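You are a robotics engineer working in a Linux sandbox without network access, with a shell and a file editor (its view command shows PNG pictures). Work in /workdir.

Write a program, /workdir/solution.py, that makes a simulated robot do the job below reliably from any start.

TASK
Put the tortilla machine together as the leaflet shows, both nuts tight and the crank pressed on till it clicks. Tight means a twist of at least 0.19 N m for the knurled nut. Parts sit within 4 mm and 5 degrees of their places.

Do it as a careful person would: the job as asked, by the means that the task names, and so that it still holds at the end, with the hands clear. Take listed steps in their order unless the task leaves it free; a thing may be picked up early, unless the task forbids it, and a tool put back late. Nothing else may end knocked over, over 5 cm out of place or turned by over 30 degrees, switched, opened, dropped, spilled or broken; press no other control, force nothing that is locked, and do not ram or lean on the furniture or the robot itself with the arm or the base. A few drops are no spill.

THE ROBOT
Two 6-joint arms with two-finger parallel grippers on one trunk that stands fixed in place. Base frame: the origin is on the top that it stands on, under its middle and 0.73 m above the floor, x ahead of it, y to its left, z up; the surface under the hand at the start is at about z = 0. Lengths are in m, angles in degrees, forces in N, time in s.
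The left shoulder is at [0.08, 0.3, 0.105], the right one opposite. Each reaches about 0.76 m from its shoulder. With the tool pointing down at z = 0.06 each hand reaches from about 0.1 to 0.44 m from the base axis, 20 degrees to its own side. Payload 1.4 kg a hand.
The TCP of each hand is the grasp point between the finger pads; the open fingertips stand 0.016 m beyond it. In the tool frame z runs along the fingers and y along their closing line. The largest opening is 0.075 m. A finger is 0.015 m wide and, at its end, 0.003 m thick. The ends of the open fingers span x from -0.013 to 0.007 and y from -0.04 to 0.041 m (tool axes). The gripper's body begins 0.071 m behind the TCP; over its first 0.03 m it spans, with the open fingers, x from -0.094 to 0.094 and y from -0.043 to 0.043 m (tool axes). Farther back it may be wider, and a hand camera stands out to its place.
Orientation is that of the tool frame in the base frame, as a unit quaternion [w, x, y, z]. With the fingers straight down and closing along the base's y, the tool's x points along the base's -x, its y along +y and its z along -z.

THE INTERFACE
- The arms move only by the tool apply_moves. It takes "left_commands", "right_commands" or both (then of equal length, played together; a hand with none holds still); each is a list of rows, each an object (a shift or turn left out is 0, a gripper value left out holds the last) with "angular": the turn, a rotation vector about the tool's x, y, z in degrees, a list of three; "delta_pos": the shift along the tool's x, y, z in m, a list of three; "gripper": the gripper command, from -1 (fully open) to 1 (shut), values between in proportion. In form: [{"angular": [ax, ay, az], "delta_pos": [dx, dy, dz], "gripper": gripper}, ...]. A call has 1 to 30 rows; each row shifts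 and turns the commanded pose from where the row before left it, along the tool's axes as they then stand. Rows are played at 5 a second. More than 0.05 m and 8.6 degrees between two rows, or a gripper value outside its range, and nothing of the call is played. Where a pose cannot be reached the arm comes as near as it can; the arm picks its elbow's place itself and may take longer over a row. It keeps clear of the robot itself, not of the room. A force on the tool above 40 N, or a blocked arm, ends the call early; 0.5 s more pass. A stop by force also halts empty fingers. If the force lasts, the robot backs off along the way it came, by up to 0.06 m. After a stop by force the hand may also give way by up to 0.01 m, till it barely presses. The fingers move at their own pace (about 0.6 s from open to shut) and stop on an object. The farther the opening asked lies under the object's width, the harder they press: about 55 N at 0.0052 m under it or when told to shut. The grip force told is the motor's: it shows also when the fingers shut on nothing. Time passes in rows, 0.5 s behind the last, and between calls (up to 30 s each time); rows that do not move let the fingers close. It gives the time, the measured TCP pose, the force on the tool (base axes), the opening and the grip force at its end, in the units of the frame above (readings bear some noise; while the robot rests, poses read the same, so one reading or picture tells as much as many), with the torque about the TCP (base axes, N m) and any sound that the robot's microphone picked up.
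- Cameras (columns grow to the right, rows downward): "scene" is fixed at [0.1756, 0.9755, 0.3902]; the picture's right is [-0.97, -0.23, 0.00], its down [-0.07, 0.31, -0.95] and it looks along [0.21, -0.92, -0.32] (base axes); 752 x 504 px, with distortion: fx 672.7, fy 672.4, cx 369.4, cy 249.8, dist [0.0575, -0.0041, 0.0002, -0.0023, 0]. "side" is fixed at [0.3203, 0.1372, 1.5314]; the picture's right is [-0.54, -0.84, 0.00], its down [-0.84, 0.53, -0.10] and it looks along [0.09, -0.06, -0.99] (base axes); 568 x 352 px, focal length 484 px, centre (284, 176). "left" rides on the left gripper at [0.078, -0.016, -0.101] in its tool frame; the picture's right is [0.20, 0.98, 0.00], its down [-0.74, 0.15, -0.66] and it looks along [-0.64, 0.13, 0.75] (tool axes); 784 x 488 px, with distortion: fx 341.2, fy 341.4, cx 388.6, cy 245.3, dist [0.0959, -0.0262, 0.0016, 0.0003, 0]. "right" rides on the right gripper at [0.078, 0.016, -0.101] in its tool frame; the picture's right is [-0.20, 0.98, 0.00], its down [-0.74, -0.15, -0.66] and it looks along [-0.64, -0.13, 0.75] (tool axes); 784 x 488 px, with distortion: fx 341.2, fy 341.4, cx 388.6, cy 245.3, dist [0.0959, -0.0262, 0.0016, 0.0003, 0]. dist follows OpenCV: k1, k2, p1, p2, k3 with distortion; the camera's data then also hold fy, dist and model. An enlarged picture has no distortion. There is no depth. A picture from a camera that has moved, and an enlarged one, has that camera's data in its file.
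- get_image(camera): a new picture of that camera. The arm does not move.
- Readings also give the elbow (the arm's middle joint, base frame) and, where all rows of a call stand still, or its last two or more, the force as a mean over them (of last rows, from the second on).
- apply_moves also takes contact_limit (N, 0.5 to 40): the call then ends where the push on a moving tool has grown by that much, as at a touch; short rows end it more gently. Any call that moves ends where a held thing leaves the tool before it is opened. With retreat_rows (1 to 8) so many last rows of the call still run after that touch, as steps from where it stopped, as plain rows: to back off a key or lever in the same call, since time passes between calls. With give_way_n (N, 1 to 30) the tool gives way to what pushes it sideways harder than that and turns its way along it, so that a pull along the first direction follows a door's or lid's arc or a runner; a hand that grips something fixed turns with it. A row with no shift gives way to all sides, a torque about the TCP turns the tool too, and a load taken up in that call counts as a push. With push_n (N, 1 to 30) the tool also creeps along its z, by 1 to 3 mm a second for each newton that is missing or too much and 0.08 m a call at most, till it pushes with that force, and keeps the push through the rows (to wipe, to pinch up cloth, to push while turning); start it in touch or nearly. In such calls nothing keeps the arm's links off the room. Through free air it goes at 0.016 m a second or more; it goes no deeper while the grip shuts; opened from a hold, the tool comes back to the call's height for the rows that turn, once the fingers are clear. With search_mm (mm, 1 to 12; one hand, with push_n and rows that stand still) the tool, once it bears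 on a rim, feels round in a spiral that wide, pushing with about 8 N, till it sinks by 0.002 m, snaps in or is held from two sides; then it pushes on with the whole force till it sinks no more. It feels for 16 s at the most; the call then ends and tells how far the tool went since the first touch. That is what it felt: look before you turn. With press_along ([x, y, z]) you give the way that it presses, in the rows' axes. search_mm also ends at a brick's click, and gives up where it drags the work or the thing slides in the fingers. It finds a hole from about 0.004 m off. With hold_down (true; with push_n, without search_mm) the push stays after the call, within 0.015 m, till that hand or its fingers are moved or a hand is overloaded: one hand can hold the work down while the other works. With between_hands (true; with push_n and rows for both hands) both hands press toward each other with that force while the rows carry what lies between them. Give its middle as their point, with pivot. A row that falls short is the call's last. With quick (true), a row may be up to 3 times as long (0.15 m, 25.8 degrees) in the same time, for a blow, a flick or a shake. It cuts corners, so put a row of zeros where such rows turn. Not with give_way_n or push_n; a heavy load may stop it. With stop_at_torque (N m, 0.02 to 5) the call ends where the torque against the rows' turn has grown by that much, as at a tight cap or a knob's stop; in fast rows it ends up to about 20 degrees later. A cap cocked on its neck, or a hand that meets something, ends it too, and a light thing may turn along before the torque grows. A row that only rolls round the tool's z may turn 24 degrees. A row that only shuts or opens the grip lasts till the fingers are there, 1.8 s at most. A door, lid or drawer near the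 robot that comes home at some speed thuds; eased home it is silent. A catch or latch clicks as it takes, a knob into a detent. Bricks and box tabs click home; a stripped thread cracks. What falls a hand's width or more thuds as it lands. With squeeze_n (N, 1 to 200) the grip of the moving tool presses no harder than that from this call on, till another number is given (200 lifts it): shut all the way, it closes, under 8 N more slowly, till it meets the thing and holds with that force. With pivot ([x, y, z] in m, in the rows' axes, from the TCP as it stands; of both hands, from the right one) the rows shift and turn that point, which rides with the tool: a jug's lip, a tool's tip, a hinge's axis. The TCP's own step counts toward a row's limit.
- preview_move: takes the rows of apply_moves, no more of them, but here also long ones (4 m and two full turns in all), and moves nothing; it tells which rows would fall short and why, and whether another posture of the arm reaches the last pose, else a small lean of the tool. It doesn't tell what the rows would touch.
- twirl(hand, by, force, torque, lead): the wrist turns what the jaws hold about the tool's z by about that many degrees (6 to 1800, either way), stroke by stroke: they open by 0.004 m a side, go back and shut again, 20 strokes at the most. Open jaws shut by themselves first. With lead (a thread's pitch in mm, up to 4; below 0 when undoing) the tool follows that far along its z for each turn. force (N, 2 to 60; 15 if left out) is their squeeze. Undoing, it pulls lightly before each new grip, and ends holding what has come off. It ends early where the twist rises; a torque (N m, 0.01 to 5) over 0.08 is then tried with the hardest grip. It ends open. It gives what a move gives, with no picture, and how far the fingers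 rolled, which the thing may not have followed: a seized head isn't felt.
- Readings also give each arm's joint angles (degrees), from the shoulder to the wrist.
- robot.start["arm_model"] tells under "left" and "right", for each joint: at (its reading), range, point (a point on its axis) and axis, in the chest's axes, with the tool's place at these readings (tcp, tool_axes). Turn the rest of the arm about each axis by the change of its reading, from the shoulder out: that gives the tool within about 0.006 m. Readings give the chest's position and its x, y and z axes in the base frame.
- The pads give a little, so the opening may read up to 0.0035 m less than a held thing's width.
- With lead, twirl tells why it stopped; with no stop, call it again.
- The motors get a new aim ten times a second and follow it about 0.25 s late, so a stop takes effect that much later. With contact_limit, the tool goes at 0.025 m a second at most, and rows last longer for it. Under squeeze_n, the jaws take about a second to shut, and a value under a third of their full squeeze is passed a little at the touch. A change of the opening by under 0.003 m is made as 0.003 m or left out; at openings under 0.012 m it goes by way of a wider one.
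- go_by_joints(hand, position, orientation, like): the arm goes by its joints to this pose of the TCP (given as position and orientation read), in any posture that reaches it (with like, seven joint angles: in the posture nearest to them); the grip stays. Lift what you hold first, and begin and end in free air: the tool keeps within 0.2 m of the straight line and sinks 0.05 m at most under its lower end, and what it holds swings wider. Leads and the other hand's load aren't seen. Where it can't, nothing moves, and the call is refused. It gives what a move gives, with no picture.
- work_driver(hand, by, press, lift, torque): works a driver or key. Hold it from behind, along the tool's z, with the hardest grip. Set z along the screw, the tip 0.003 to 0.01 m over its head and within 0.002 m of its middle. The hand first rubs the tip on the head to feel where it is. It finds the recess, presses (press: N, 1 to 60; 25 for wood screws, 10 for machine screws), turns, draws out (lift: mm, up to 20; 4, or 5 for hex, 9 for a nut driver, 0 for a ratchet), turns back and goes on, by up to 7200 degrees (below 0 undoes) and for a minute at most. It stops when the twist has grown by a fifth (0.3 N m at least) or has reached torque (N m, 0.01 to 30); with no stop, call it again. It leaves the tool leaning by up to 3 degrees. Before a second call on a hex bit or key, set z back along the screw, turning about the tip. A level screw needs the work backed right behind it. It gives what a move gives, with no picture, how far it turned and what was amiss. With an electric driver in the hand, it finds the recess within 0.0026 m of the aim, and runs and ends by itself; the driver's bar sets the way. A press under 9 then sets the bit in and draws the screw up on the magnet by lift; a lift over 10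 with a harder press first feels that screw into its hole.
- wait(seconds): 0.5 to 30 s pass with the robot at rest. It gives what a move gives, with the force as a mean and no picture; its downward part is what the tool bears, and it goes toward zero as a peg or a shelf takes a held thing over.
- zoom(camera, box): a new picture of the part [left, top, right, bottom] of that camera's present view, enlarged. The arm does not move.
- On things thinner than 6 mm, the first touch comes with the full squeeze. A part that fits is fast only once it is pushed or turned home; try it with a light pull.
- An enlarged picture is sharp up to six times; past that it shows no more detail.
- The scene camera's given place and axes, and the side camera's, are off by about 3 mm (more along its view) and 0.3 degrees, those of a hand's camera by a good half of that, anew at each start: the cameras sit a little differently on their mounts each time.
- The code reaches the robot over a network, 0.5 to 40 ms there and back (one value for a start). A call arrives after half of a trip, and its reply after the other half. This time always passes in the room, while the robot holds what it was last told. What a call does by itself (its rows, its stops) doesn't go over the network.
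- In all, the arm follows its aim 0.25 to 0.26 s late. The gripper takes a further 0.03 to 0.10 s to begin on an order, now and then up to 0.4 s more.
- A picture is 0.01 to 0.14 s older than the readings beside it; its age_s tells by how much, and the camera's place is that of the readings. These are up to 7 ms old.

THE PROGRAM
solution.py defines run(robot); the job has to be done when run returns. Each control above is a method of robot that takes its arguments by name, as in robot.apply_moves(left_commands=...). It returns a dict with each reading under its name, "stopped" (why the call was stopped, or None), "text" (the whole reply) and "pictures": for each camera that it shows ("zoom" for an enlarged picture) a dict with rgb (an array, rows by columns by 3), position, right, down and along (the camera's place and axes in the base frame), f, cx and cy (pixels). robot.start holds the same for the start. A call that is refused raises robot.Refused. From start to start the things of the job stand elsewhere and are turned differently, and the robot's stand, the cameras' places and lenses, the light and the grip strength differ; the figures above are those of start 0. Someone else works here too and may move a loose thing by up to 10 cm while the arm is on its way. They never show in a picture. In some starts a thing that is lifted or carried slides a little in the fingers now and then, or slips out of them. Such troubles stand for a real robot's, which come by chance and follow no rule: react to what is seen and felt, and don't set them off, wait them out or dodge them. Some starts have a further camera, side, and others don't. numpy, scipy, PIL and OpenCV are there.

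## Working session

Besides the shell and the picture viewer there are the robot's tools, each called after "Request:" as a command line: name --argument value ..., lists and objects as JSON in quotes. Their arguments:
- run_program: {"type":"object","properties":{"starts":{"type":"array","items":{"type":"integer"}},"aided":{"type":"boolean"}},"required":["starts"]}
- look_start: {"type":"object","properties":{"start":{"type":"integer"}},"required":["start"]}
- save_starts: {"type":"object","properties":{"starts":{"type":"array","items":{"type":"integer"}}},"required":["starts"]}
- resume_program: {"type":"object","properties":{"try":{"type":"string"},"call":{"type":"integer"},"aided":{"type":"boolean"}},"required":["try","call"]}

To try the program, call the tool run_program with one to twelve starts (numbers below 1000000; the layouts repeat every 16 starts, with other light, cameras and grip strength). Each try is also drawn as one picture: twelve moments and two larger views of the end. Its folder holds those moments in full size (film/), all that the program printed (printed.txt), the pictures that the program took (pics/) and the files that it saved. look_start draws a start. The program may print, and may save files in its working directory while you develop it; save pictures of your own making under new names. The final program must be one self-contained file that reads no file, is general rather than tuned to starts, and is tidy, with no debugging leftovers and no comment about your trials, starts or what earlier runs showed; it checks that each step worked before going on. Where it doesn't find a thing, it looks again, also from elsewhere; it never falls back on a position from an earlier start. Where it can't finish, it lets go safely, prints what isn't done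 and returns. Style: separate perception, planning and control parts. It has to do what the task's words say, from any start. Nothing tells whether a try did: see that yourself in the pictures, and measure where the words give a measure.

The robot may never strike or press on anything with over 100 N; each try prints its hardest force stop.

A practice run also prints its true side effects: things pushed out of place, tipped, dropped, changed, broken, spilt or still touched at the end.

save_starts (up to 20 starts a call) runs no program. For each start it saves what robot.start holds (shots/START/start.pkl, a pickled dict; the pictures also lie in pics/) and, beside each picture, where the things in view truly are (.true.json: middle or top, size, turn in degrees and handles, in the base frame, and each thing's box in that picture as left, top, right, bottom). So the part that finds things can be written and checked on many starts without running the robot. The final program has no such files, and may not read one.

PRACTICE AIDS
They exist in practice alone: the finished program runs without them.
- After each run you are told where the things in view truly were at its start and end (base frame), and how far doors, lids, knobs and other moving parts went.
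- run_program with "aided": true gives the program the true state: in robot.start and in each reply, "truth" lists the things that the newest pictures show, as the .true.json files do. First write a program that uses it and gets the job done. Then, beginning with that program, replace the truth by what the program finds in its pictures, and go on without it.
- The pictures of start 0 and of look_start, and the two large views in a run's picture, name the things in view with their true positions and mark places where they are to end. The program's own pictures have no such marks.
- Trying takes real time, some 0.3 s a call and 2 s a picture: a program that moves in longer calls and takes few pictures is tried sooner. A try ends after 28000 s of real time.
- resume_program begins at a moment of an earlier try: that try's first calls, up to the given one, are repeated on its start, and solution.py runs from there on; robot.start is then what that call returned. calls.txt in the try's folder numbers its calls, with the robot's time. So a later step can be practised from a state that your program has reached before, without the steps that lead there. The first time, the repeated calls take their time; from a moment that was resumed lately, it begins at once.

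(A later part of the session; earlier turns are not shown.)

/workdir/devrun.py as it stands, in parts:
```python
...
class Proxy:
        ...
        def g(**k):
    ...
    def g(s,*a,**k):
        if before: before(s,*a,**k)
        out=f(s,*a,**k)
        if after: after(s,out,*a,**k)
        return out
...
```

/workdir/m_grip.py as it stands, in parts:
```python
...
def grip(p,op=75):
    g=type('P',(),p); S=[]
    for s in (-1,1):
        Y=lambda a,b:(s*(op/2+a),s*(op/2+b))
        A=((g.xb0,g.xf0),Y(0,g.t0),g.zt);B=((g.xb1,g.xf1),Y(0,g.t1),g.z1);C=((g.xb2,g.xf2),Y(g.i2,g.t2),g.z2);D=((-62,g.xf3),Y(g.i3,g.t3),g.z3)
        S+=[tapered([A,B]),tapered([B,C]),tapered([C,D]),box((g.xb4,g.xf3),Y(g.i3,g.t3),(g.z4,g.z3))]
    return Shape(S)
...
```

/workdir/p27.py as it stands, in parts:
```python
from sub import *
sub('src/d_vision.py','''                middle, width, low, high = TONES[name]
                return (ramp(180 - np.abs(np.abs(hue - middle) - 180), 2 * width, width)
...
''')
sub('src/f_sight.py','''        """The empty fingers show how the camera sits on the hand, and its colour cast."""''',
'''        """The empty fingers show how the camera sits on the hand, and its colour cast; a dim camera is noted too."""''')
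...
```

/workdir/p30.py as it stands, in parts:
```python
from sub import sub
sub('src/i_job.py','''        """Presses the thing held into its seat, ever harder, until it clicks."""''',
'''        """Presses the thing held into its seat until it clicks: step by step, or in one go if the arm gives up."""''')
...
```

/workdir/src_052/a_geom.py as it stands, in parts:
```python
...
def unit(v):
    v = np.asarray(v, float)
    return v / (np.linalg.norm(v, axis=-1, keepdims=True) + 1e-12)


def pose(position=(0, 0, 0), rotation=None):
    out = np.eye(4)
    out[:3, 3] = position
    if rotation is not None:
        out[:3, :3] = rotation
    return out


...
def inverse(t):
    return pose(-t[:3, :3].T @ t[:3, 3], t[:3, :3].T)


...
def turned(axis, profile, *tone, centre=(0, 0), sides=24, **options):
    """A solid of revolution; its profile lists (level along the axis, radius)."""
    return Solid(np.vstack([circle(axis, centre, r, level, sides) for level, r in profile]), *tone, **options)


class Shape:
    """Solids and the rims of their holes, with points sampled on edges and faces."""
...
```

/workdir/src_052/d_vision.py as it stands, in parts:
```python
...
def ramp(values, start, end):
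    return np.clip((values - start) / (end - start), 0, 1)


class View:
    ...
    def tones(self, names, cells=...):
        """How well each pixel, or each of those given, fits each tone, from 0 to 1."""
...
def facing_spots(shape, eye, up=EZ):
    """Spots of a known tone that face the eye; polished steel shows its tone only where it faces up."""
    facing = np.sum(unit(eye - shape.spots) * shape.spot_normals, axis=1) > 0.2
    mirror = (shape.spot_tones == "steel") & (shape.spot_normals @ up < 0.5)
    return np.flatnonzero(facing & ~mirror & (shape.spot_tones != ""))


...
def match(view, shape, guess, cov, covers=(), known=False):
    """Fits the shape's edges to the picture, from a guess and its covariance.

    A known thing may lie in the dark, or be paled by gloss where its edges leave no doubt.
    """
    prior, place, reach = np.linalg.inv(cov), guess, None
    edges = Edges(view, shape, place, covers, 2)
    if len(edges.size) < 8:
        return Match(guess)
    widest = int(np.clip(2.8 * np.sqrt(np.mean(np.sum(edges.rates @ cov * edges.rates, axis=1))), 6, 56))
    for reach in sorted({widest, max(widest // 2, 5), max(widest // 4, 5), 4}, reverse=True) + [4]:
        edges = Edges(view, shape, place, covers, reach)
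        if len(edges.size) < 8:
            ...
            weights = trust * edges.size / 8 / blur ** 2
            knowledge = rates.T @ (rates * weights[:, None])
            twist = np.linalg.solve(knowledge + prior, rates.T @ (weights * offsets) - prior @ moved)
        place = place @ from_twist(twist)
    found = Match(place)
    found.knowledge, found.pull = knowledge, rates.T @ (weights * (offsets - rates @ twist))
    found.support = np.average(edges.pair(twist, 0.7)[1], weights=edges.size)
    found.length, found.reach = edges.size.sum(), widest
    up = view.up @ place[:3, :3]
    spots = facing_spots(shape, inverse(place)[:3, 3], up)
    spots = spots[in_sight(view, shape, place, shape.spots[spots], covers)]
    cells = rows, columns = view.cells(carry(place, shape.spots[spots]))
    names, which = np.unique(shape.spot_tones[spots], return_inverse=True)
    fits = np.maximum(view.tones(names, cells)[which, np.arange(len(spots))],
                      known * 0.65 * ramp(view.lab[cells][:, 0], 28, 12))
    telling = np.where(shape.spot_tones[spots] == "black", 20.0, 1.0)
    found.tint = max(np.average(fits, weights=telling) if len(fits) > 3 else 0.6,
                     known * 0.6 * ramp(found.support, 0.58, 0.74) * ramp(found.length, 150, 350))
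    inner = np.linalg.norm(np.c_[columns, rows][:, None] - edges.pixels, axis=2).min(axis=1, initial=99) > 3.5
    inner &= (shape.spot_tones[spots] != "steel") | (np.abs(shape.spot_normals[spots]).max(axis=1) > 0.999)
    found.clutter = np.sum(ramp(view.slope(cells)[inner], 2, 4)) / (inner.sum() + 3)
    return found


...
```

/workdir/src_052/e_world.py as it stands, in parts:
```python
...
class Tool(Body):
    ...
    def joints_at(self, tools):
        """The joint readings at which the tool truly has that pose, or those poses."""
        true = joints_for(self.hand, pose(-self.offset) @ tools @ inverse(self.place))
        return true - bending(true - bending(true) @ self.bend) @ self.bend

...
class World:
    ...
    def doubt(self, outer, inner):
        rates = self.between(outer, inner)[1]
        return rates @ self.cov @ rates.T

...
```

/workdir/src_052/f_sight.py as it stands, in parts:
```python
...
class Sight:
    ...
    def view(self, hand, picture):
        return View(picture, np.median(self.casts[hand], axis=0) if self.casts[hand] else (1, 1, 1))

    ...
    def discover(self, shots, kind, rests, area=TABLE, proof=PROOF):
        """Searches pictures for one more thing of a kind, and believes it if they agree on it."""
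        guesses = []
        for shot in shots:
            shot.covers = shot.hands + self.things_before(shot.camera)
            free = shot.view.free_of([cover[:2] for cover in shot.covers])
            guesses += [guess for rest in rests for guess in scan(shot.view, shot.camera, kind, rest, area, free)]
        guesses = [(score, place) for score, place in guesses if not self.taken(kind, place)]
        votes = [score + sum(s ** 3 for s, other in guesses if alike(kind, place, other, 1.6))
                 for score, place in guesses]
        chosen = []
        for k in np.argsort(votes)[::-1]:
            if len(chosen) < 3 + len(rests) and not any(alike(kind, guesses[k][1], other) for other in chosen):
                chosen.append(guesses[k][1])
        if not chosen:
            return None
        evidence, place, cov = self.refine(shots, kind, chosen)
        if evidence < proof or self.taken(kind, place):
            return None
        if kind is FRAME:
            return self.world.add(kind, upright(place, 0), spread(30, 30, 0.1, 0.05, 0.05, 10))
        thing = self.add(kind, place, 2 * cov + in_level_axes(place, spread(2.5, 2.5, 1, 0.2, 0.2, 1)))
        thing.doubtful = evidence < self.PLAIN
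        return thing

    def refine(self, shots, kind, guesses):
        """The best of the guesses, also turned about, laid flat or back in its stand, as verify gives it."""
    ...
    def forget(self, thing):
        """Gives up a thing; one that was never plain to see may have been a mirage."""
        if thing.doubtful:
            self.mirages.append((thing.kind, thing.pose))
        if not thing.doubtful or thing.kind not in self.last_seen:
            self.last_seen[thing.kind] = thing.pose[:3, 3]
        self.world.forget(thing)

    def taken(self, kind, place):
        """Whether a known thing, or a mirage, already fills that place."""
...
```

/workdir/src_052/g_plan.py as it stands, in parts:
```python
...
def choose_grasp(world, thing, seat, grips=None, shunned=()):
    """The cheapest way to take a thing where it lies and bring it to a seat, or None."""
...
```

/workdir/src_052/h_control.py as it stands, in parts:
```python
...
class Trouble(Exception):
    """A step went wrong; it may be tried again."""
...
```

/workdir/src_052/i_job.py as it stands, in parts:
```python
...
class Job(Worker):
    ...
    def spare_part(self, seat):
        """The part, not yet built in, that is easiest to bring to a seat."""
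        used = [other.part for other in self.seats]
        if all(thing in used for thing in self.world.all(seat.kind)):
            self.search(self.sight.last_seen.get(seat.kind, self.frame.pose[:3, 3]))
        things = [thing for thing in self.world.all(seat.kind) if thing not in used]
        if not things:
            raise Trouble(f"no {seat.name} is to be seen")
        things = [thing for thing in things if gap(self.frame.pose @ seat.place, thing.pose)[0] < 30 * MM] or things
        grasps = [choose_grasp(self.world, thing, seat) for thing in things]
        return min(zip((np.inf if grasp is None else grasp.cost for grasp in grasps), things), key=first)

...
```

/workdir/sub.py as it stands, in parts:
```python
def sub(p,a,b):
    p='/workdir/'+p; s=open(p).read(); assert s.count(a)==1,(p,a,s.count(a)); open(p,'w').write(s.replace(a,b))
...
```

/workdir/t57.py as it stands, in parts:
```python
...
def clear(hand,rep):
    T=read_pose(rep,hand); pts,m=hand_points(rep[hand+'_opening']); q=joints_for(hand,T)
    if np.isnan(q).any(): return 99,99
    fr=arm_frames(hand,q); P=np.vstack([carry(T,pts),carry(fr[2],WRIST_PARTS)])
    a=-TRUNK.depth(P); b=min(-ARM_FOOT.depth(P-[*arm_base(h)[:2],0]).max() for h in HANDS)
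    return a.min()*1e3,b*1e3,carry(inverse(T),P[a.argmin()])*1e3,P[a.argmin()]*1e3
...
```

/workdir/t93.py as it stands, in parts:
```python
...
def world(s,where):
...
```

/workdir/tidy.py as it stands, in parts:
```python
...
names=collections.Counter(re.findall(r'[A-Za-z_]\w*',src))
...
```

View /workdir/v/151.jpg

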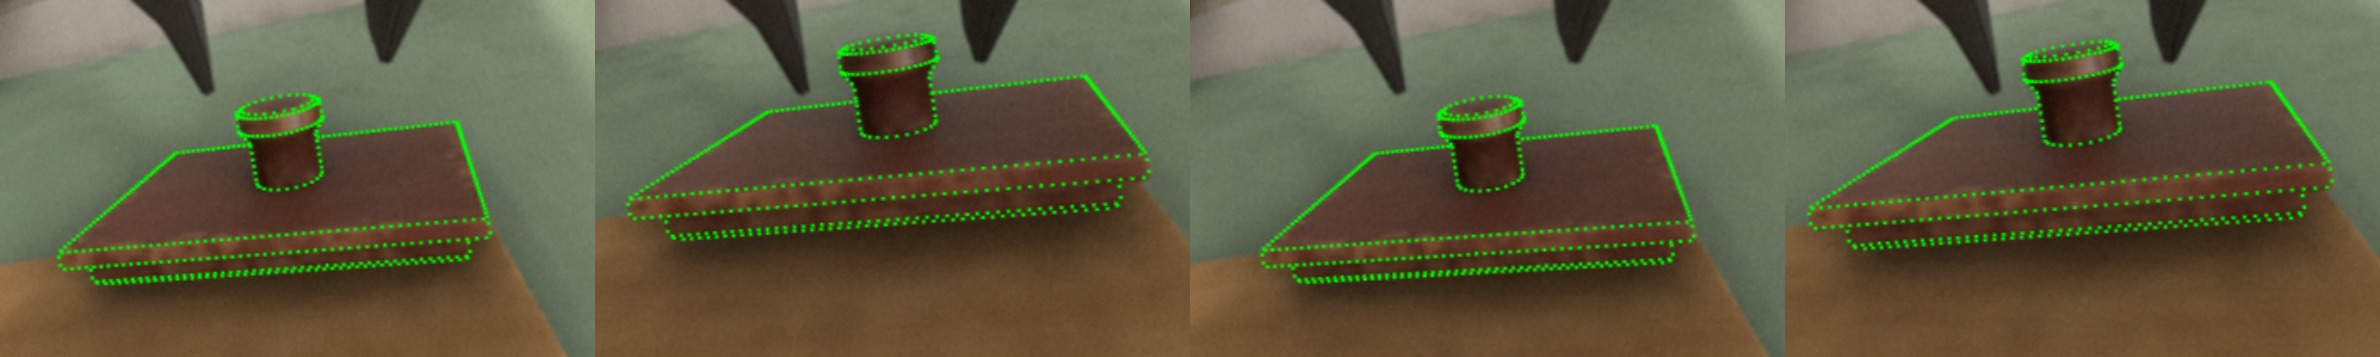

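```bash
cd /workdir && grep -n "def facing_spots" -A12 src/d_vision.py && cat > p31.py <<'EOF'
from sub import sub
sub('src/d_vision.py','''    A known thing may lie in the dark, or be paled by gloss where its edges leave no doubt.
''','''    A known thing may lie in the dark, or be paled by gloss: varnish seen aslant, or where its edges leave no doubt.
''')
sub('src/d_vision.py','''    up = view.up @ place[:3, :3]
    spots = facing_spots(shape, inverse(place)[:3, 3], up)
''','''    eye = inverse(place)[:3, 3]
    spots = facing_spots(shape, eye, view.up @ place[:3, :3])
''')
sub('src/d_vision.py','''    fits = np.maximum(view.tones(names, cells)[which, np.arange(len(spots))],
                      known * 0.65 * ramp(view.lab[cells][:, 0], 28, 12))
''','''    aslant = ramp(np.sum(shape.spot_normals[spots] * unit(eye - shape.spots[spots]), axis=1), 0.6, 0.4)
    excused = np.maximum(0.65 * ramp(view.lab[cells][:, 0], 28, 12), 0.75 * aslant * (names[which] == "brown"))
    fits = np.maximum(view.tones(names, cells)[which, np.arange(len(spots))], known * excused)
''')
sub('src/f_sight.py','''        guesses = [(score, place) for score, place in guesses if not self.taken(kind, place)]
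''','''        self.mirages = [(seeming, where) for seeming, where in self.mirages
                        if seeming is not kind or self.refine(shots, kind, [where])[0] < 0.7 * self.PLAIN]
        guesses = [(score, place) for score, place in guesses if not self.taken(kind, place)]
''')
sub('src/f_sight.py','''one that was never plain to see may have been a mirage."""''','''one that was never plain to see counts as a mirage until new pictures bear it out."""''')
sub('src/i_job.py','''        if not things:
            raise Trouble(f"no {seat.name} is to be seen")
''','''        if not things:
            self.sight.mirages.clear()
            raise Trouble(f"no {seat.name} is to be seen")
''')
EOF
python p31.py && python tidy.py && grep -n "def unit" -A4 src/a_geom.py && python t95.py | grep -v " tilt merit"
cat > t96.py <<'EOF'
from t93 import *
P=[(0.136,0.291),(0.15,0.291),(0.13,0.25),(0.13,0.36),(0.12,0.3)]
for r in (52,45,38,30):
    dl.ARM_FOOT=Shape([turned(2,[(0,r),(160,r)],sides=12)],spacing=0.1)
    for p in P:
        w,nut,seat=world(13,p); tool=w.tools['left']; g=choose_grasp(w,nut,seat); print(r,p,g and (g.hand,round(g.cost,1),w.tools[g.hand].joints_at(nut.pose@g.grip.place).round()))
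EOF
python t96.py
```

```text
100:def facing_spots(shape, eye, up=EZ):
101-    """Spots of a known tone that face the eye; polished steel shows its tone only where it faces up."""
102-    facing = np.sum(unit(eye - shape.spots) * shape.spot_normals, axis=1) > 0.2
103-    mirror = (shape.spot_tones == "steel") & (shape.spot_normals @ up < 0.5)
104-    return np.flatnonzero(facing & ~mirror & (shape.spot_tones != ""))
105-
106-
107-def in_sight(view, shape, place, points, covers):
108-    """Which of the shape's points the picture shows."""
109-    seen = carry(place, points)
110-    shown = (seen[:, 2] > 0.02) & view.valid[view.cells(seen)]
111-    shown[shown] = ~shape.hides(inverse(place)[:3, 3], points[shown])
112-    for other, where, grow in covers:
once only: []
attrs never read set()
lines >120: 0 >130: 0 max 120
[]
27:def unit(v):
28-    v = np.asarray(v, float)
29-    return v / (np.linalg.norm(v, axis=-1, keepdims=True) + 1e-12)
30-
31-
052_start151
survey mid [ 501. -368.   23.] yaw 158 tilt 12.4False
found mid [ 498. -367.   26.] yaw 158 tilt 12.5s(3.7 3.4 1.0|0.3 0.3 0.5)
 415 none merit 0.60 sup 0.60 tint 0.87 clut 0.01 len 1612 reach 13 sur 3.0 mid [ 500. -364.   26.] yaw 159 tilt 11.9
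 415 moved merit 0.59 sup 0.59 tint 0.87 clut 0.01 len 1612 reach 32 sur 3.1 mid [ 500. -364.   26.] yaw 159 tilt 11.9
 417 none merit 0.58 sup 0.58 tint 0.81 clut 0.00 len 1876 reach 15 sur 3.2 mid [ 501. -363.   25.] yaw 159 tilt 12.0
 417 moved merit 0.58 sup 0.58 tint 0.81 clut 0.00 len 1876 reach 19 sur 3.3 mid [ 501. -363.   25.] yaw 159 tilt 12.0
 427 none merit 0.58 sup 0.58 tint 0.86 clut 0.00 len 1614 reach 14 sur 2.3 mid [ 500. -365.   26.] yaw 158 tilt 12.0
 427 moved merit 0.58 sup 0.58 tint 0.86 clut 0.00 len 1608 reach 32 sur 2.3 mid [ 500. -365.   26.] yaw 158 tilt 12.0
 429 none merit 0.59 sup 0.59 tint 0.81 clut 0.00 len 1888 reach 16 sur 3.0 mid [ 501. -364.   25.] yaw 159 tilt 12.0
 429 moved merit 0.59 sup 0.59 tint 0.81 clut 0.00 len 1881 reach 20 sur 3.1 mid [ 501. -364.   25.] yaw 159 tilt 12.0
053_start162
found mid [ 514. -280.   24.] yaw 71 tilt 7.7s(3.4 3.4 0.7|0.2 0.3 0.4)
 420 none merit 0.62 sup 0.62 tint 0.84 clut 0.02 len 1484 reach 15 sur 3.3 mid [ 514. -276.   24.] yaw 71 tilt 7.3
 420 moved merit 0.62 sup 0.62 tint 0.84 clut 0.02 len 1499 reach 20 sur 3.3 mid [ 514. -276.   24.] yaw 71 tilt 7.3
052_start146
survey mid [ 523. -279.   25.] yaw 70 tilt 5.8False
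found mid [ 527. -280.   24.] yaw 71 tilt 7.5s(3.4 3.4 0.8|0.2 0.3 0.4)
 416 none merit 0.34 sup 0.34 tint 0.82 clut 0.03 len 1352 reach 14 sur 2.7 mid [ 531. -282.   26.] yaw 72 tilt 7.5
 416 moved merit 0.63 sup 0.63 tint 0.84 clut 0.01 len 1359 reach 19 sur 4.6 mid [ 528. -281.   33.] yaw 71 tilt 7.0
 424 none merit 0.71 sup 0.71 tint 0.88 clut 0.00 len 1440 reach 13 sur 3.3 mid [ 527. -281.   29.] yaw 71 tilt 7.3
 424 moved merit 0.71 sup 0.71 tint 0.88 clut 0.00 len 1443 reach 41 sur 3.3 mid [ 527. -281.   29.] yaw 71 tilt 7.4
 426 none merit 0.69 sup 0.69 tint 0.86 clut 0.00 len 1619 reach 16 sur 4.1 mid [ 526. -284.   29.] yaw 71 tilt 7.2
 426 moved merit 0.69 sup 0.69 tint 0.86 clut 0.00 len 1619 reach 23 sur 4.1 mid [ 526. -284.   29.] yaw 71 tilt 7.2
52 (0.136, 0.291) None
52 (0.15, 0.291) ('left', np.float64(3.6), array([-44.,  -5., 148.,  63.,  74.,  30.]))
52 (0.13, 0.25) None
52 (0.13, 0.36) ('left', np.float64(2.4), array([-79., -13., 148.,  62.,  79.,  33.]))
52 (0.12, 0.3) None
45 (0.136, 0.291) None
45 (0.15, 0.291) ('left', np.float64(1.9), array([-25., -25., 151.,  62.,  84.,  40.]))
45 (0.13, 0.25) ('left', np.float64(2.2), array([ -7., -16., 150.,  63.,  79.,  34.]))
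45 (0.13, 0.36) ('left', np.float64(1.9), array([-72., -25., 151.,  62.,  83.,  41.]))
45 (0.12, 0.3) None
38 (0.136, 0.291) ('left', np.float64(3.1), array([ 60.,  -6., 149.,  64., 104., -26.]))
38 (0.15, 0.291) ('left', np.float64(1.8), array([ -8., -45., 155.,  68.,  70., -85.]))
38 (0.13, 0.25) ('left', np.float64(1.9), array([ 71., -28., 152.,  63.,  97., -43.]))
38 (0.13, 0.36) ('left', np.float64(1.7), array([-54., -45., 155.,  68.,  70., -83.]))
38 (0.12, 0.3) None
30 (0.136, 0.291) ('left', np.float64(1.9), array([-23., -26., 151.,  63.,  85.,  31.]))
30 (0.15, 0.291) ('left', np.float64(1.7), array([ -7., -48., 156.,  67.,  71., -72.]))
30 (0.13, 0.25) ('left', np.float64(1.8), array([ 22., -48., 156.,  69.,  70., -80.]))
30 (0.13, 0.36) ('left', np.float64(1.6), array([-53., -48., 156.,  66.,  71., -70.]))
30 (0.12, 0.3) None
```

```bash
cd /workdir && ls && cat build.py && diff -r src src_052 | head -150
```

```text
__pycache__
arms.pkl
build.py
chaos.py
crop.py
devrun.py
devtools.py
dl.py
dv.py
e1.py
e2.py
e3.py
e4.py
e5.py
e6.py
e7.py
endviews.py
ev.sh
kin0.py
lg.sh
lib0.py
light.pkl
m_frame.py
m_grip.py
m_p1.py
m_p2.py
m_p3.py
m_roll.py
meas.py
mont.py
o1.txt
o2.txt
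o85.txt
ovs.py
p1.py
p10.py
p11.py
p12.py
p13.py
p14.py
p15.py
p16.py
p17.py
p18.py
p19.py
p2.py
p20.py
p21.py
p22.py
p23.py
p24.py
p25.py
p26.py
p27.py
p28.py
p29.py
p3.py
p30.py
p31.py
p4.py
p5.py
p6.py
p7.py
p8.py
p9.py
pics
probe.py
replay.py
runs
sh.sh
sheet.py
shots
sol_020.py
sol_023.py
sol_built_027.py
sol_built_030.py
sol_built_033.py
sol_built_034.py
sol_built_040.py
sol_built_049.py
sol_built_052.py
sol_full.py
sol_mix.py
solution.py
src
src_025
src_030
src_033
src_034
src_038
src_040
src_047
src_049
src_052
start0
strip.py
sub.py
t1.py
t10.py
t11.py
t12.py
t13.py
t14.py
t15.py
t16.py
t17.py
t18.py
t19.py
t2.py
t20.py
t21.py
t22.py
t23.py
t24.py
t25.py
t26.py
t27.py
t28.py
t29.py
t3.py
t30.py
t31.py
t32.py
t33.py
t34.py
t35.py
t36.py
t37.py
t38.py
t39.py
t4.py
t40.py
t41.py
t42.py
t43.py
t44.py
t45.py
t46.py
t47.py
t48.py
t49.py
t5.py
t50.py
t51.py
t52.py
t53.py
t54.py
t55.py
t56.py
t57.py
t58.py
t59.py
t6.py
t60.py
t61.py
t62.py
t63.py
t64.py
t65.py
t66.py
t67.py
t7.py
t70.py
t71.py
t72.py
t73.py
t74.py
t8.py
t80.py
t81.py
t82.py
t83.py
t84.py
t85.py
t86.py
t87.py
t88.py
t89.py
t9.py
t90.py
t91.py
t92.py
t93.py
t94.py
t95.py
t96.py
tab.py
tidy.py
truth.py
v
x_press.py
x_press2.py
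import glob
open('/workdir/solution.py','w').write(''.join(open(f).read() for f in sorted(glob.glob('/workdir/src/*.py'))))
diff -r src/d_vision.py src_052/d_vision.py
199c199
<     A known thing may lie in the dark, or be paled by gloss: varnish seen aslant, or where its edges leave no doubt.
---
>     A known thing may lie in the dark, or be paled by gloss where its edges leave no doubt.
223,224c223,224
<     eye = inverse(place)[:3, 3]
<     spots = facing_spots(shape, eye, view.up @ place[:3, :3])
---
>     up = view.up @ place[:3, :3]
>     spots = facing_spots(shape, inverse(place)[:3, 3], up)
228,230c228,229
<     aslant = ramp(np.sum(shape.spot_normals[spots] * unit(eye - shape.spots[spots]), axis=1), 0.6, 0.4)
<     excused = np.maximum(0.65 * ramp(view.lab[cells][:, 0], 28, 12), 0.75 * aslant * (names[which] == "brown"))
<     fits = np.maximum(view.tones(names, cells)[which, np.arange(len(spots))], known * excused)
---
>     fits = np.maximum(view.tones(names, cells)[which, np.arange(len(spots))],
>                       known * 0.65 * ramp(view.lab[cells][:, 0], 28, 12))
diff -r src/f_sight.py src_052/f_sight.py
155,156d154
<         self.mirages = [(seeming, where) for seeming, where in self.mirages
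<                         if seeming is not kind or self.refine(shots, kind, [where])[0] < 0.7 * self.PLAIN]
297c295
<         """Gives up a thing; one that was never plain to see counts as a mirage until new pictures bear it out."""
---
>         """Gives up a thing; one that was never plain to see may have been a mirage."""
diff -r src/i_job.py src_052/i_job.py
456d455
<             self.sight.mirages.clear()
```

```bash
cd /workdir && grep -n "ARM_FOOT\|brush" src/*.py && cat t96.py && sed -n 1,170p src/g_plan.py
```

```text
src/e_world.py:78:        self.cov, self.bodies, self.things, self.rack, self.brush = np.zeros((0, 0)), [], [], None, 0.0
src/g_plan.py:43:ARM_FOOT = Shape([turned(2, [(0, 62), (160, 62)], sides=12)], spacing=0.1)
src/g_plan.py:68:    The cloths on the rack yield, so they count as hanging back by as much as the hand may brush them.
src/g_plan.py:76:        things += [(TRUNK, np.eye(4))] + [(ARM_FOOT, shift(*arm_base(name)[:2])) for name in HANDS]
src/g_plan.py:78:            things += [(shape, shift(x=world.brush, z=world.brush) @ world.rack if soft else world.rack)
src/i_job.py:625:        """Tries one step once, after clearing up what the last try left behind; late tries may brush the cloths."""
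src/i_job.py:627:        self.world.brush = np.clip(self.setbacks - 1, 0, 3) * 15 * MM
from t93 import *
P=[(0.136,0.291),(0.15,0.291),(0.13,0.25),(0.13,0.36),(0.12,0.3)]
for r in (52,45,38,30):
    dl.ARM_FOOT=Shape([turned(2,[(0,r),(160,r)],sides=12)],spacing=0.1)
    for p in P:
        w,nut,seat=world(13,p); tool=w.tools['left']; g=choose_grasp(w,nut,seat); print(r,p,g and (g.hand,round(g.cost,1),w.tools[g.hand].joints_at(nut.pose@g.grip.place).round()))


# =============================================================================
# Planning: clearance and paths
# =============================================================================

JOINT_LEVERS = np.array([5.5, 5.5, 5.5, 4.5, 4.0, 4.0]) * MM
AMPLE = 12 * MM
CAMERA = np.array([78, 0, -101]) * MM
LOOKOUTS = np.array([np.r_[yaw, reach, swing, roll] for yaw, reach, swing, roll in itertools.product(
    range(-20, 61, 10), ((-19, 110, 85), (-8, 92, 83), (8, 81, 84), (-2, 95, 68)),
    (75, 90, 105), range(-60, 61, 30))], float)


def stride(a, b):
    """About how far the hand travels between two sets of joint angles."""
    return np.linalg.norm((a - b) * JOINT_LEVERS, axis=-1)


def skin(shape, edge_count, spot_count):
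    return np.vstack([points[::max(1, len(points) // count)]
                      for points, count in ((shape.points, edge_count), (shape.spots, spot_count))])


def grown(solids, margin):
    """A shape that surrounds the solids by a margin (mm)."""
    steps = margin * np.vstack([np.eye(3), -np.eye(3)])
    return Shape([Solid((solid.corners[:, None] / MM + steps).reshape(-1, 3)) for solid in solids], spacing=0.1)


FINGERS = skin(Shape(gripper_shape(0.02).solids[1:4]), 130, 50) + [0, 0.01, 0]
CARRIAGE = skin(Shape([box((-94, 10), (-23, 0), (-71, -49))]), 36, 1)
HAND_BODY = Shape([box((-94, 10), (-43, 43), (-78, -49)), box((-95, -15), (-29, 29), (-166, -78)),
                   box((72, 98), (-31, 31), (-124, -95)), box((-15, 72), (-14, 14), (-135, -108))])
PALM = skin(HAND_BODY, 260, 160)
WRIST_BODY = Shape([box((-30, 74), (-35, 35), (-35, 38)), turned(2, [(-30, 30), (96, 30)], centre=(74, 0))])
WRIST_PARTS = skin(WRIST_BODY, 70, 110)
FOREARM_BODY = Shape([box((0, 245), (-32, 32), (28, 92))], spacing=0.1)
FOREARM_END = skin(Shape([box((150, 245), (-32, 32), (28, 92))]), 30, 20)

TRUNK = Shape([turned(2, [(0, 60), (50, 60), (108, 44)], sides=12),
               tapered([((-22, 22), (-22, 22), 108), ((-190, -146), (-22, 22), 450)])], spacing=0.1)
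ARM_FOOT = Shape([turned(2, [(0, 62), (160, 62)], sides=12)], spacing=0.1)
RACK_ROOM = [(grown([solid], 10), np.ptp(solid.corners[:, 2]) > 0.1)
             for solid in RACK.shape.solids if solid.corners[:, 0].min() < -0.25]


@functools.lru_cache(maxsize=None)
def finger_room(millimetres, margin):
    return grown(gripper_at(millimetres).solids, margin)


def hand_points(opening):
    """Points on the gripper in the tool's axes, and the extra room that each is given."""
    jaw = np.vstack([FINGERS, CARRIAGE]) - [0, opening / 2, 0]
    margins = np.r_[np.zeros(len(FINGERS)), np.full(len(CARRIAGE), 3 * MM)]
    return np.vstack([jaw, jaw * [1, -1, 1], PALM]), np.r_[margins, margins, np.full(len(PALM), 3 * MM)]


def overreach(points):
    """How far points stand out toward the back of the table, where the leaflet leans."""
    return np.max(points[:, 0] - 0.51 - 0.3 * points[:, 2])


class Space:
    """Tells how much room a hand, and what it holds, has among the known things.

    The cloths on the rack yield, so they count as hanging back by as much as the hand may brush them.
    """

    def __init__(self, world, hand, load=None, without=(), alone=False):
        self.tool = world.tools[hand]
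        self.load = np.zeros((0, 3)) if load is None else carry(load.place, skin(load.kind.shape, 300, 100))
        things = [(thing.kind.shape, thing.pose) for thing in world.things
                  if thing is not load and thing not in without]
        things += [(TRUNK, np.eye(4))] + [(ARM_FOOT, shift(*arm_base(name)[:2])) for name in HANDS]
        if world.rack is not None:
            things += [(shape, shift(x=world.brush, z=world.brush) @ world.rack if soft else world.rack)
                       for shape, soft in RACK_ROOM]
        self.things = [(shape, inverse(place), carry(place, shape.centre)) for shape, place in things]
        self.other = world.tools[other_hand(hand)]
        if not alone:
            self.add_other_arm(self.other.q, self.other.opening)

    def add_other_arm(self, q, opening, margin=0.5):
        frames = arm_frames(self.other.hand, self.other.true_joints(q))
        _, elbow, bend, _, _ = pose(self.other.offset) @ np.array(frames)
        parts = [(FOREARM_BODY, elbow), (WRIST_BODY, bend), (HAND_BODY, self.other.pose_at(q)),
                 (finger_room(round(opening / MM), margin), self.other.pose_at(q))]
        self.things += [(shape, inverse(place), carry(place, shape.centre)) for shape, place in parts]

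    def points(self, q, opening):
        frames = arm_frames(self.tool.hand, self.tool.true_joints(q))
        points, margins = hand_points(opening)
        points = np.vstack([carry(frames[-1] @ self.tool.place, np.vstack([points, self.load])),
                            carry(frames[2], WRIST_PARTS), carry(frames[1], FOREARM_END)]) + self.tool.offset
        return points, np.r_[margins, np.zeros(len(self.load)), np.full(len(WRIST_PARTS) + len(FOREARM_END), 3 * MM)]

    def room(self, q, opening, enough=-1.0):
        """The least clearance, up to AMPLE; the search ends once it is under enough."""
        points, margins = self.points(q, opening)
        least = min(AMPLE, np.min(points[:, 2] - margins))
        low, high = points.min(axis=0), points.max(axis=0)
        for shape, back, middle in self.things:
            if least < enough:
                break
            if np.linalg.norm(middle - np.clip(middle, low, high)) < shape.radius + AMPLE:
                local = carry(back, points)
                near = np.all(np.abs(local - shape.centre) < shape.half_size + least + 5 * MM, axis=1)
                if near.any():
                    least = min(least, np.min(-shape.depth(local[near]) - margins[near]))
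        return least

    def overreach(self, q):
        return overreach(self.points(q, 0.04)[0])

    def roomy(self, q):
        """Whether the hand, with its fingers shut, is well clear of everything."""
        return self.overreach(q) < 0 and self.room(q, 0.0, AMPLE) >= AMPLE

    def waypoints(self, start, goal):
        """Postures above the ends, and then at random ever wider about the way."""
        ends = self.tool.pose_at(start), self.tool.pose_at(goal)
        yield from self.tool.joints_at(np.array([shift(z=rise) @ end for rise in (0.04, 0.09) for end in ends]))
        for size in np.linspace(0.4, 2.5, 500):
            share = np.clip(DICE.uniform(-0.3, 1.3), 0, 1)
            yield start + share * (goal - start) + size * DICE.normal((0, -9, -3, -3, 0, 0), (9, 10, 12, 12, 7, 14))

    def path(self, start, goal, opening):
        """Joint angles to pass through from start to goal: two trees grow from the ends until they meet."""
        ends = [(q, self.room(q, opening) - MM) for q in (start, goal)]
        farthest = max(self.overreach(start), self.overreach(goal), 0) + 12 * MM

        def free(q):
            need = min(AMPLE - MM, *(room + 0.2 * stride(q, end) for end, room in ends))
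            return self.room(q, opening, need) >= need and self.overreach(q) < farthest

        def steps(a, b):
            return np.linspace(a, b, 2 + int(stride(a, b) / (7 * MM)))[1:]

        def grow(tree, target):
            route = min(tree, key=lambda route: stride(route[-1], target))
            way = steps(route[-1], target)
            reached = len(list(itertools.takewhile(free, way)))
            if reached == len(way) or reached > 2:
                tree.append(route + [target if reached == len(way) else way[reached * 3 // 4]])
            return reached == len(way)

        def shortened(route):
            points = [q for a, b in zip(route, route[1:]) for q in np.linspace(a, b, 3, False)] + route[-1:]
            kept = [0]
            while kept[-1] < len(points) - 1:
                kept.append(next((k for k in range(len(points) - 1, kept[-1] + 1, -1)
                                  if all(map(free, DICE.permutation(steps(points[kept[-1]], points[k]))))),
                                 kept[-1] + 1))
            return [points[k] for k in kept]

        trees = [[start]], [[goal]]
        if all(map(free, DICE.permutation(steps(start, goal)))):
            return [goal]
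        for count, target in enumerate(self.waypoints(start, goal)):
            near, far = trees[count % 2], trees[1 - count % 2]
            size = len(near)
            if slack(target) > 3:
                grow(near, target)
            if len(near) > size and grow(far, near[-1][-1]):
                return shortened(shortened(trees[1][-1] + trees[0][-1][-2::-1])[::-1])[1:]
        raise Trouble(f"no free way for the {self.tool.hand} hand")
```

```bash
cd /workdir && sed -n 415,500p src/i_job.py && sed -n 135,175p src/f_sight.py && sed -n 285,310p src/f_sight.py
```

```text
        """Lets go of the nut and goes back over it to the start of the arc."""
        done = self.arc[self.reached()::-1]
        self.nut.place[2, 3] = max(self.nut.place[2, 3] - self.sense * self.PITCH * np.ptp(done) / 360, lowest)
        self.play(self.opening, np.vstack([self.poses(done[:1], 4 * MM), self.poses(done[::2], 7 * MM),
                                           *(self.poses(done[-1:], rise * MM) for rise in (7, 3.5, 1))]))
        self.hands.resume_from_reading(self.hand, 0.4)


def misfit(bars, places):
    """How far the hopper's pins would at best be off the holes of the bars, were these at those places."""
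    holes = np.array([[-40, 0, 26.7], [40, 0, 26.7]]) * MM
    pins, lies = (np.vstack([carry(place, holes) for place in poses]) for poses in ([bar.home for bar in bars], places))
    return np.linalg.norm((carry(level_fit(pins, lies), pins) - lies)[:, :2], axis=1).max()


def mismatch(kind, place, wanted):
    """How far the farthest corner of a part is from where it is wanted."""
    corners = kind.shape.corners
    return np.linalg.norm(carry(nearest_twin(kind, place, wanted), corners) - carry(wanted, corners), axis=1).max()


# =============================================================================
# Control: the leaflet's steps
# =============================================================================

class Job(Worker):
    """Puts the machine together step by step, and tries a step again when it goes wrong."""

    ASKEW, PIN_PLAY, TRIES = spread(0.5, 1, 0.1, 0.2, 0.05, 2), 1.0 * MM, 8

    def __init__(self, robot):
        super().__init__(robot)
        self.seats, self.unseen = leaflet(), None

    def spare_part(self, seat):
        """The part, not yet built in, that is easiest to bring to a seat."""
        used = [other.part for other in self.seats]
        if all(thing in used for thing in self.world.all(seat.kind)):
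            self.search(self.sight.last_seen.get(seat.kind, self.frame.pose[:3, 3]))
        things = [thing for thing in self.world.all(seat.kind) if thing not in used]
        if not things:
            self.sight.mirages.clear()
            raise Trouble(f"no {seat.name} is to be seen")
        things = [thing for thing in things if gap(self.frame.pose @ seat.place, thing.pose)[0] < 30 * MM] or things
        grasps = [choose_grasp(self.world, thing, seat) for thing in things]
        return min(zip((np.inf if grasp is None else grasp.cost for grasp in grasps), things), key=first)

    def sits(self, thing, seat):
        """Whether a part has got into its seat, or on from there toward its home."""
        place = inverse(seat.offset()) @ self.world.between(self.frame, thing)[0]
        if thing.kind is CRANK:
            place = nearest_twin(WHITE, place, seat.place)
        start = pose(seat.way_out * seat.early[1] * (seat.way_out[2] < 1)) @ seat.place
        off = min(mismatch(thing.kind, place, blend(start, seat.home, share)) for share in np.linspace(0, 1, 30))
        return off < 2 * seat.play + 0.5 * MM

    def fit(self, seat):
        cost, thing = self.spare_part(seat)
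        if not self.sits(thing, seat):
            if cost > 9 and seat.kind is not GUARD:
                self.bring(thing, lay_by(self.world, thing))
            if not (self.bring(thing, seat)
                    or self.look_again(thing) and (self.bring(thing, seat) or self.hand_over(thing, seat))):
                raise Lost(thing, "cannot be gripped where it seems to lie")
        if not self.sits(thing, seat):
            self.look_again(thing)
        if not self.sits(thing, seat):
            raise Trouble(f"the {seat.name} does not sit right")
        seat.part = thing

    def straighten(self, seat, aside):
        """Sets a loose bar straight on its wall, that far to the side, by pinching each end where it should lie."""
        bar, hands = seat.part, self.hands
        wanted = shift((seat.lie() - seat.home)[0, 3], aside) @ seat.home @ inverse(seat.lie()) @ bar.place
        there = seat.only(seat.home, wanted, EZ)
        for end in np.array([-41, 41, -41]) * wanted[0, 0]:
            grasp = self.approach(bar, there, list(pinches((end, 0, 22.8), EY, 18, 3.5)))
            if grasp is None:
                return
            hands.glide(grasp.hand, self.frame.pose @ wanted @ grasp.grip.place, 4 * MM)
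            self.look(grasp.hand, bar)
            hands.settle(grasp.hand, self.frame.pose @ wanted @ grasp.grip.place, 0.3 * MM)
            hands.set_fingers(grasp.hand, 0.0)
            self.let_go(grasp.hand, bar, grasp.grip)
            self.world.reset(bar, wanted, self.ASKEW, self.frame)

        return found

    def register(self, shots):
        """Places the cameras of earlier pictures by the things known so far."""
        world = self.world
        now = {hand: forward(hand, tool.q) for hand, tool in world.tools.items()}
        for shot in nearest_first(shots, carry(world.all(FRAME)[0].pose, FRAME.shape.centre)):
            world.follow(shot.hand, shot.read)
            self.track_all(shot.hand, shot.view)
            shot.camera, shot.doubt = world.cameras[shot.hand].pose, world.doubt(None, world.cameras[shot.hand])
        for hand, read in now.items():
            world.follow(hand, read)

    def discover(self, shots, kind, rests, area=TABLE, proof=PROOF):
        """Searches pictures for one more thing of a kind, and believes it if they agree on it."""
        guesses = []
        for shot in shots:
            shot.covers = shot.hands + self.things_before(shot.camera)
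            free = shot.view.free_of([cover[:2] for cover in shot.covers])
            guesses += [guess for rest in rests for guess in scan(shot.view, shot.camera, kind, rest, area, free)]
        self.mirages = [(seeming, where) for seeming, where in self.mirages
                        if seeming is not kind or self.refine(shots, kind, [where])[0] < 0.7 * self.PLAIN]
        guesses = [(score, place) for score, place in guesses if not self.taken(kind, place)]
        votes = [score + sum(s ** 3 for s, other in guesses if alike(kind, place, other, 1.6))
                 for score, place in guesses]
        chosen = []
        for k in np.argsort(votes)[::-1]:
            if len(chosen) < 3 + len(rests) and not any(alike(kind, guesses[k][1], other) for other in chosen):
                chosen.append(guesses[k][1])
        if not chosen:
            return None
        evidence, place, cov = self.refine(shots, kind, chosen)
        if evidence < proof or self.taken(kind, place):
            return None
        if kind is FRAME:
            return self.world.add(kind, upright(place, 0), spread(30, 30, 0.1, 0.05, 0.05, 10))
        thing = self.add(kind, place, 2 * cov + in_level_axes(place, spread(2.5, 2.5, 1, 0.2, 0.2, 1)))
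        thing.doubtful = evidence < self.PLAIN
        return thing

    def refine(self, shots, kind, guesses):
                return
            thing = self.discover_stored(shots, kind) if kind in STANDS and self.stand(kind) is None else None
            for rests in [kind.rests] if self.world.all(BOARD) else (kind.rests[:1], kind.rests[1:]):
                if thing is None and rests:
                    thing = self.discover(shots, kind, rests, area, proof)
            if thing is not None and kind in (FRAME, HOPPER) and area is TABLE:
                self.register(shots)
        if not self.world.all(BOARD):
            self.discover_boards(shots)
        self.register(shots)

    def forget(self, thing):
        """Gives up a thing; one that was never plain to see counts as a mirage until new pictures bear it out."""
        if thing.doubtful:
            self.mirages.append((thing.kind, thing.pose))
        if not thing.doubtful or thing.kind not in self.last_seen:
            self.last_seen[thing.kind] = thing.pose[:3, 3]
        self.world.forget(thing)

    def taken(self, kind, place):
        """Whether a known thing, or a mirage, already fills that place."""
        middle = carry(place, kind.shape.centre)
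        return (any(np.linalg.norm(carry(thing.pose, thing.kind.shape.centre) - middle)
                    < 0.35 * min(kind.shape.radius, thing.kind.shape.radius) + 4 * MM
                    for thing in self.world.things if thing.kind in WANTED)
                or any(seeming is kind and alike(kind, place, where) for seeming, where in self.mirages))
```

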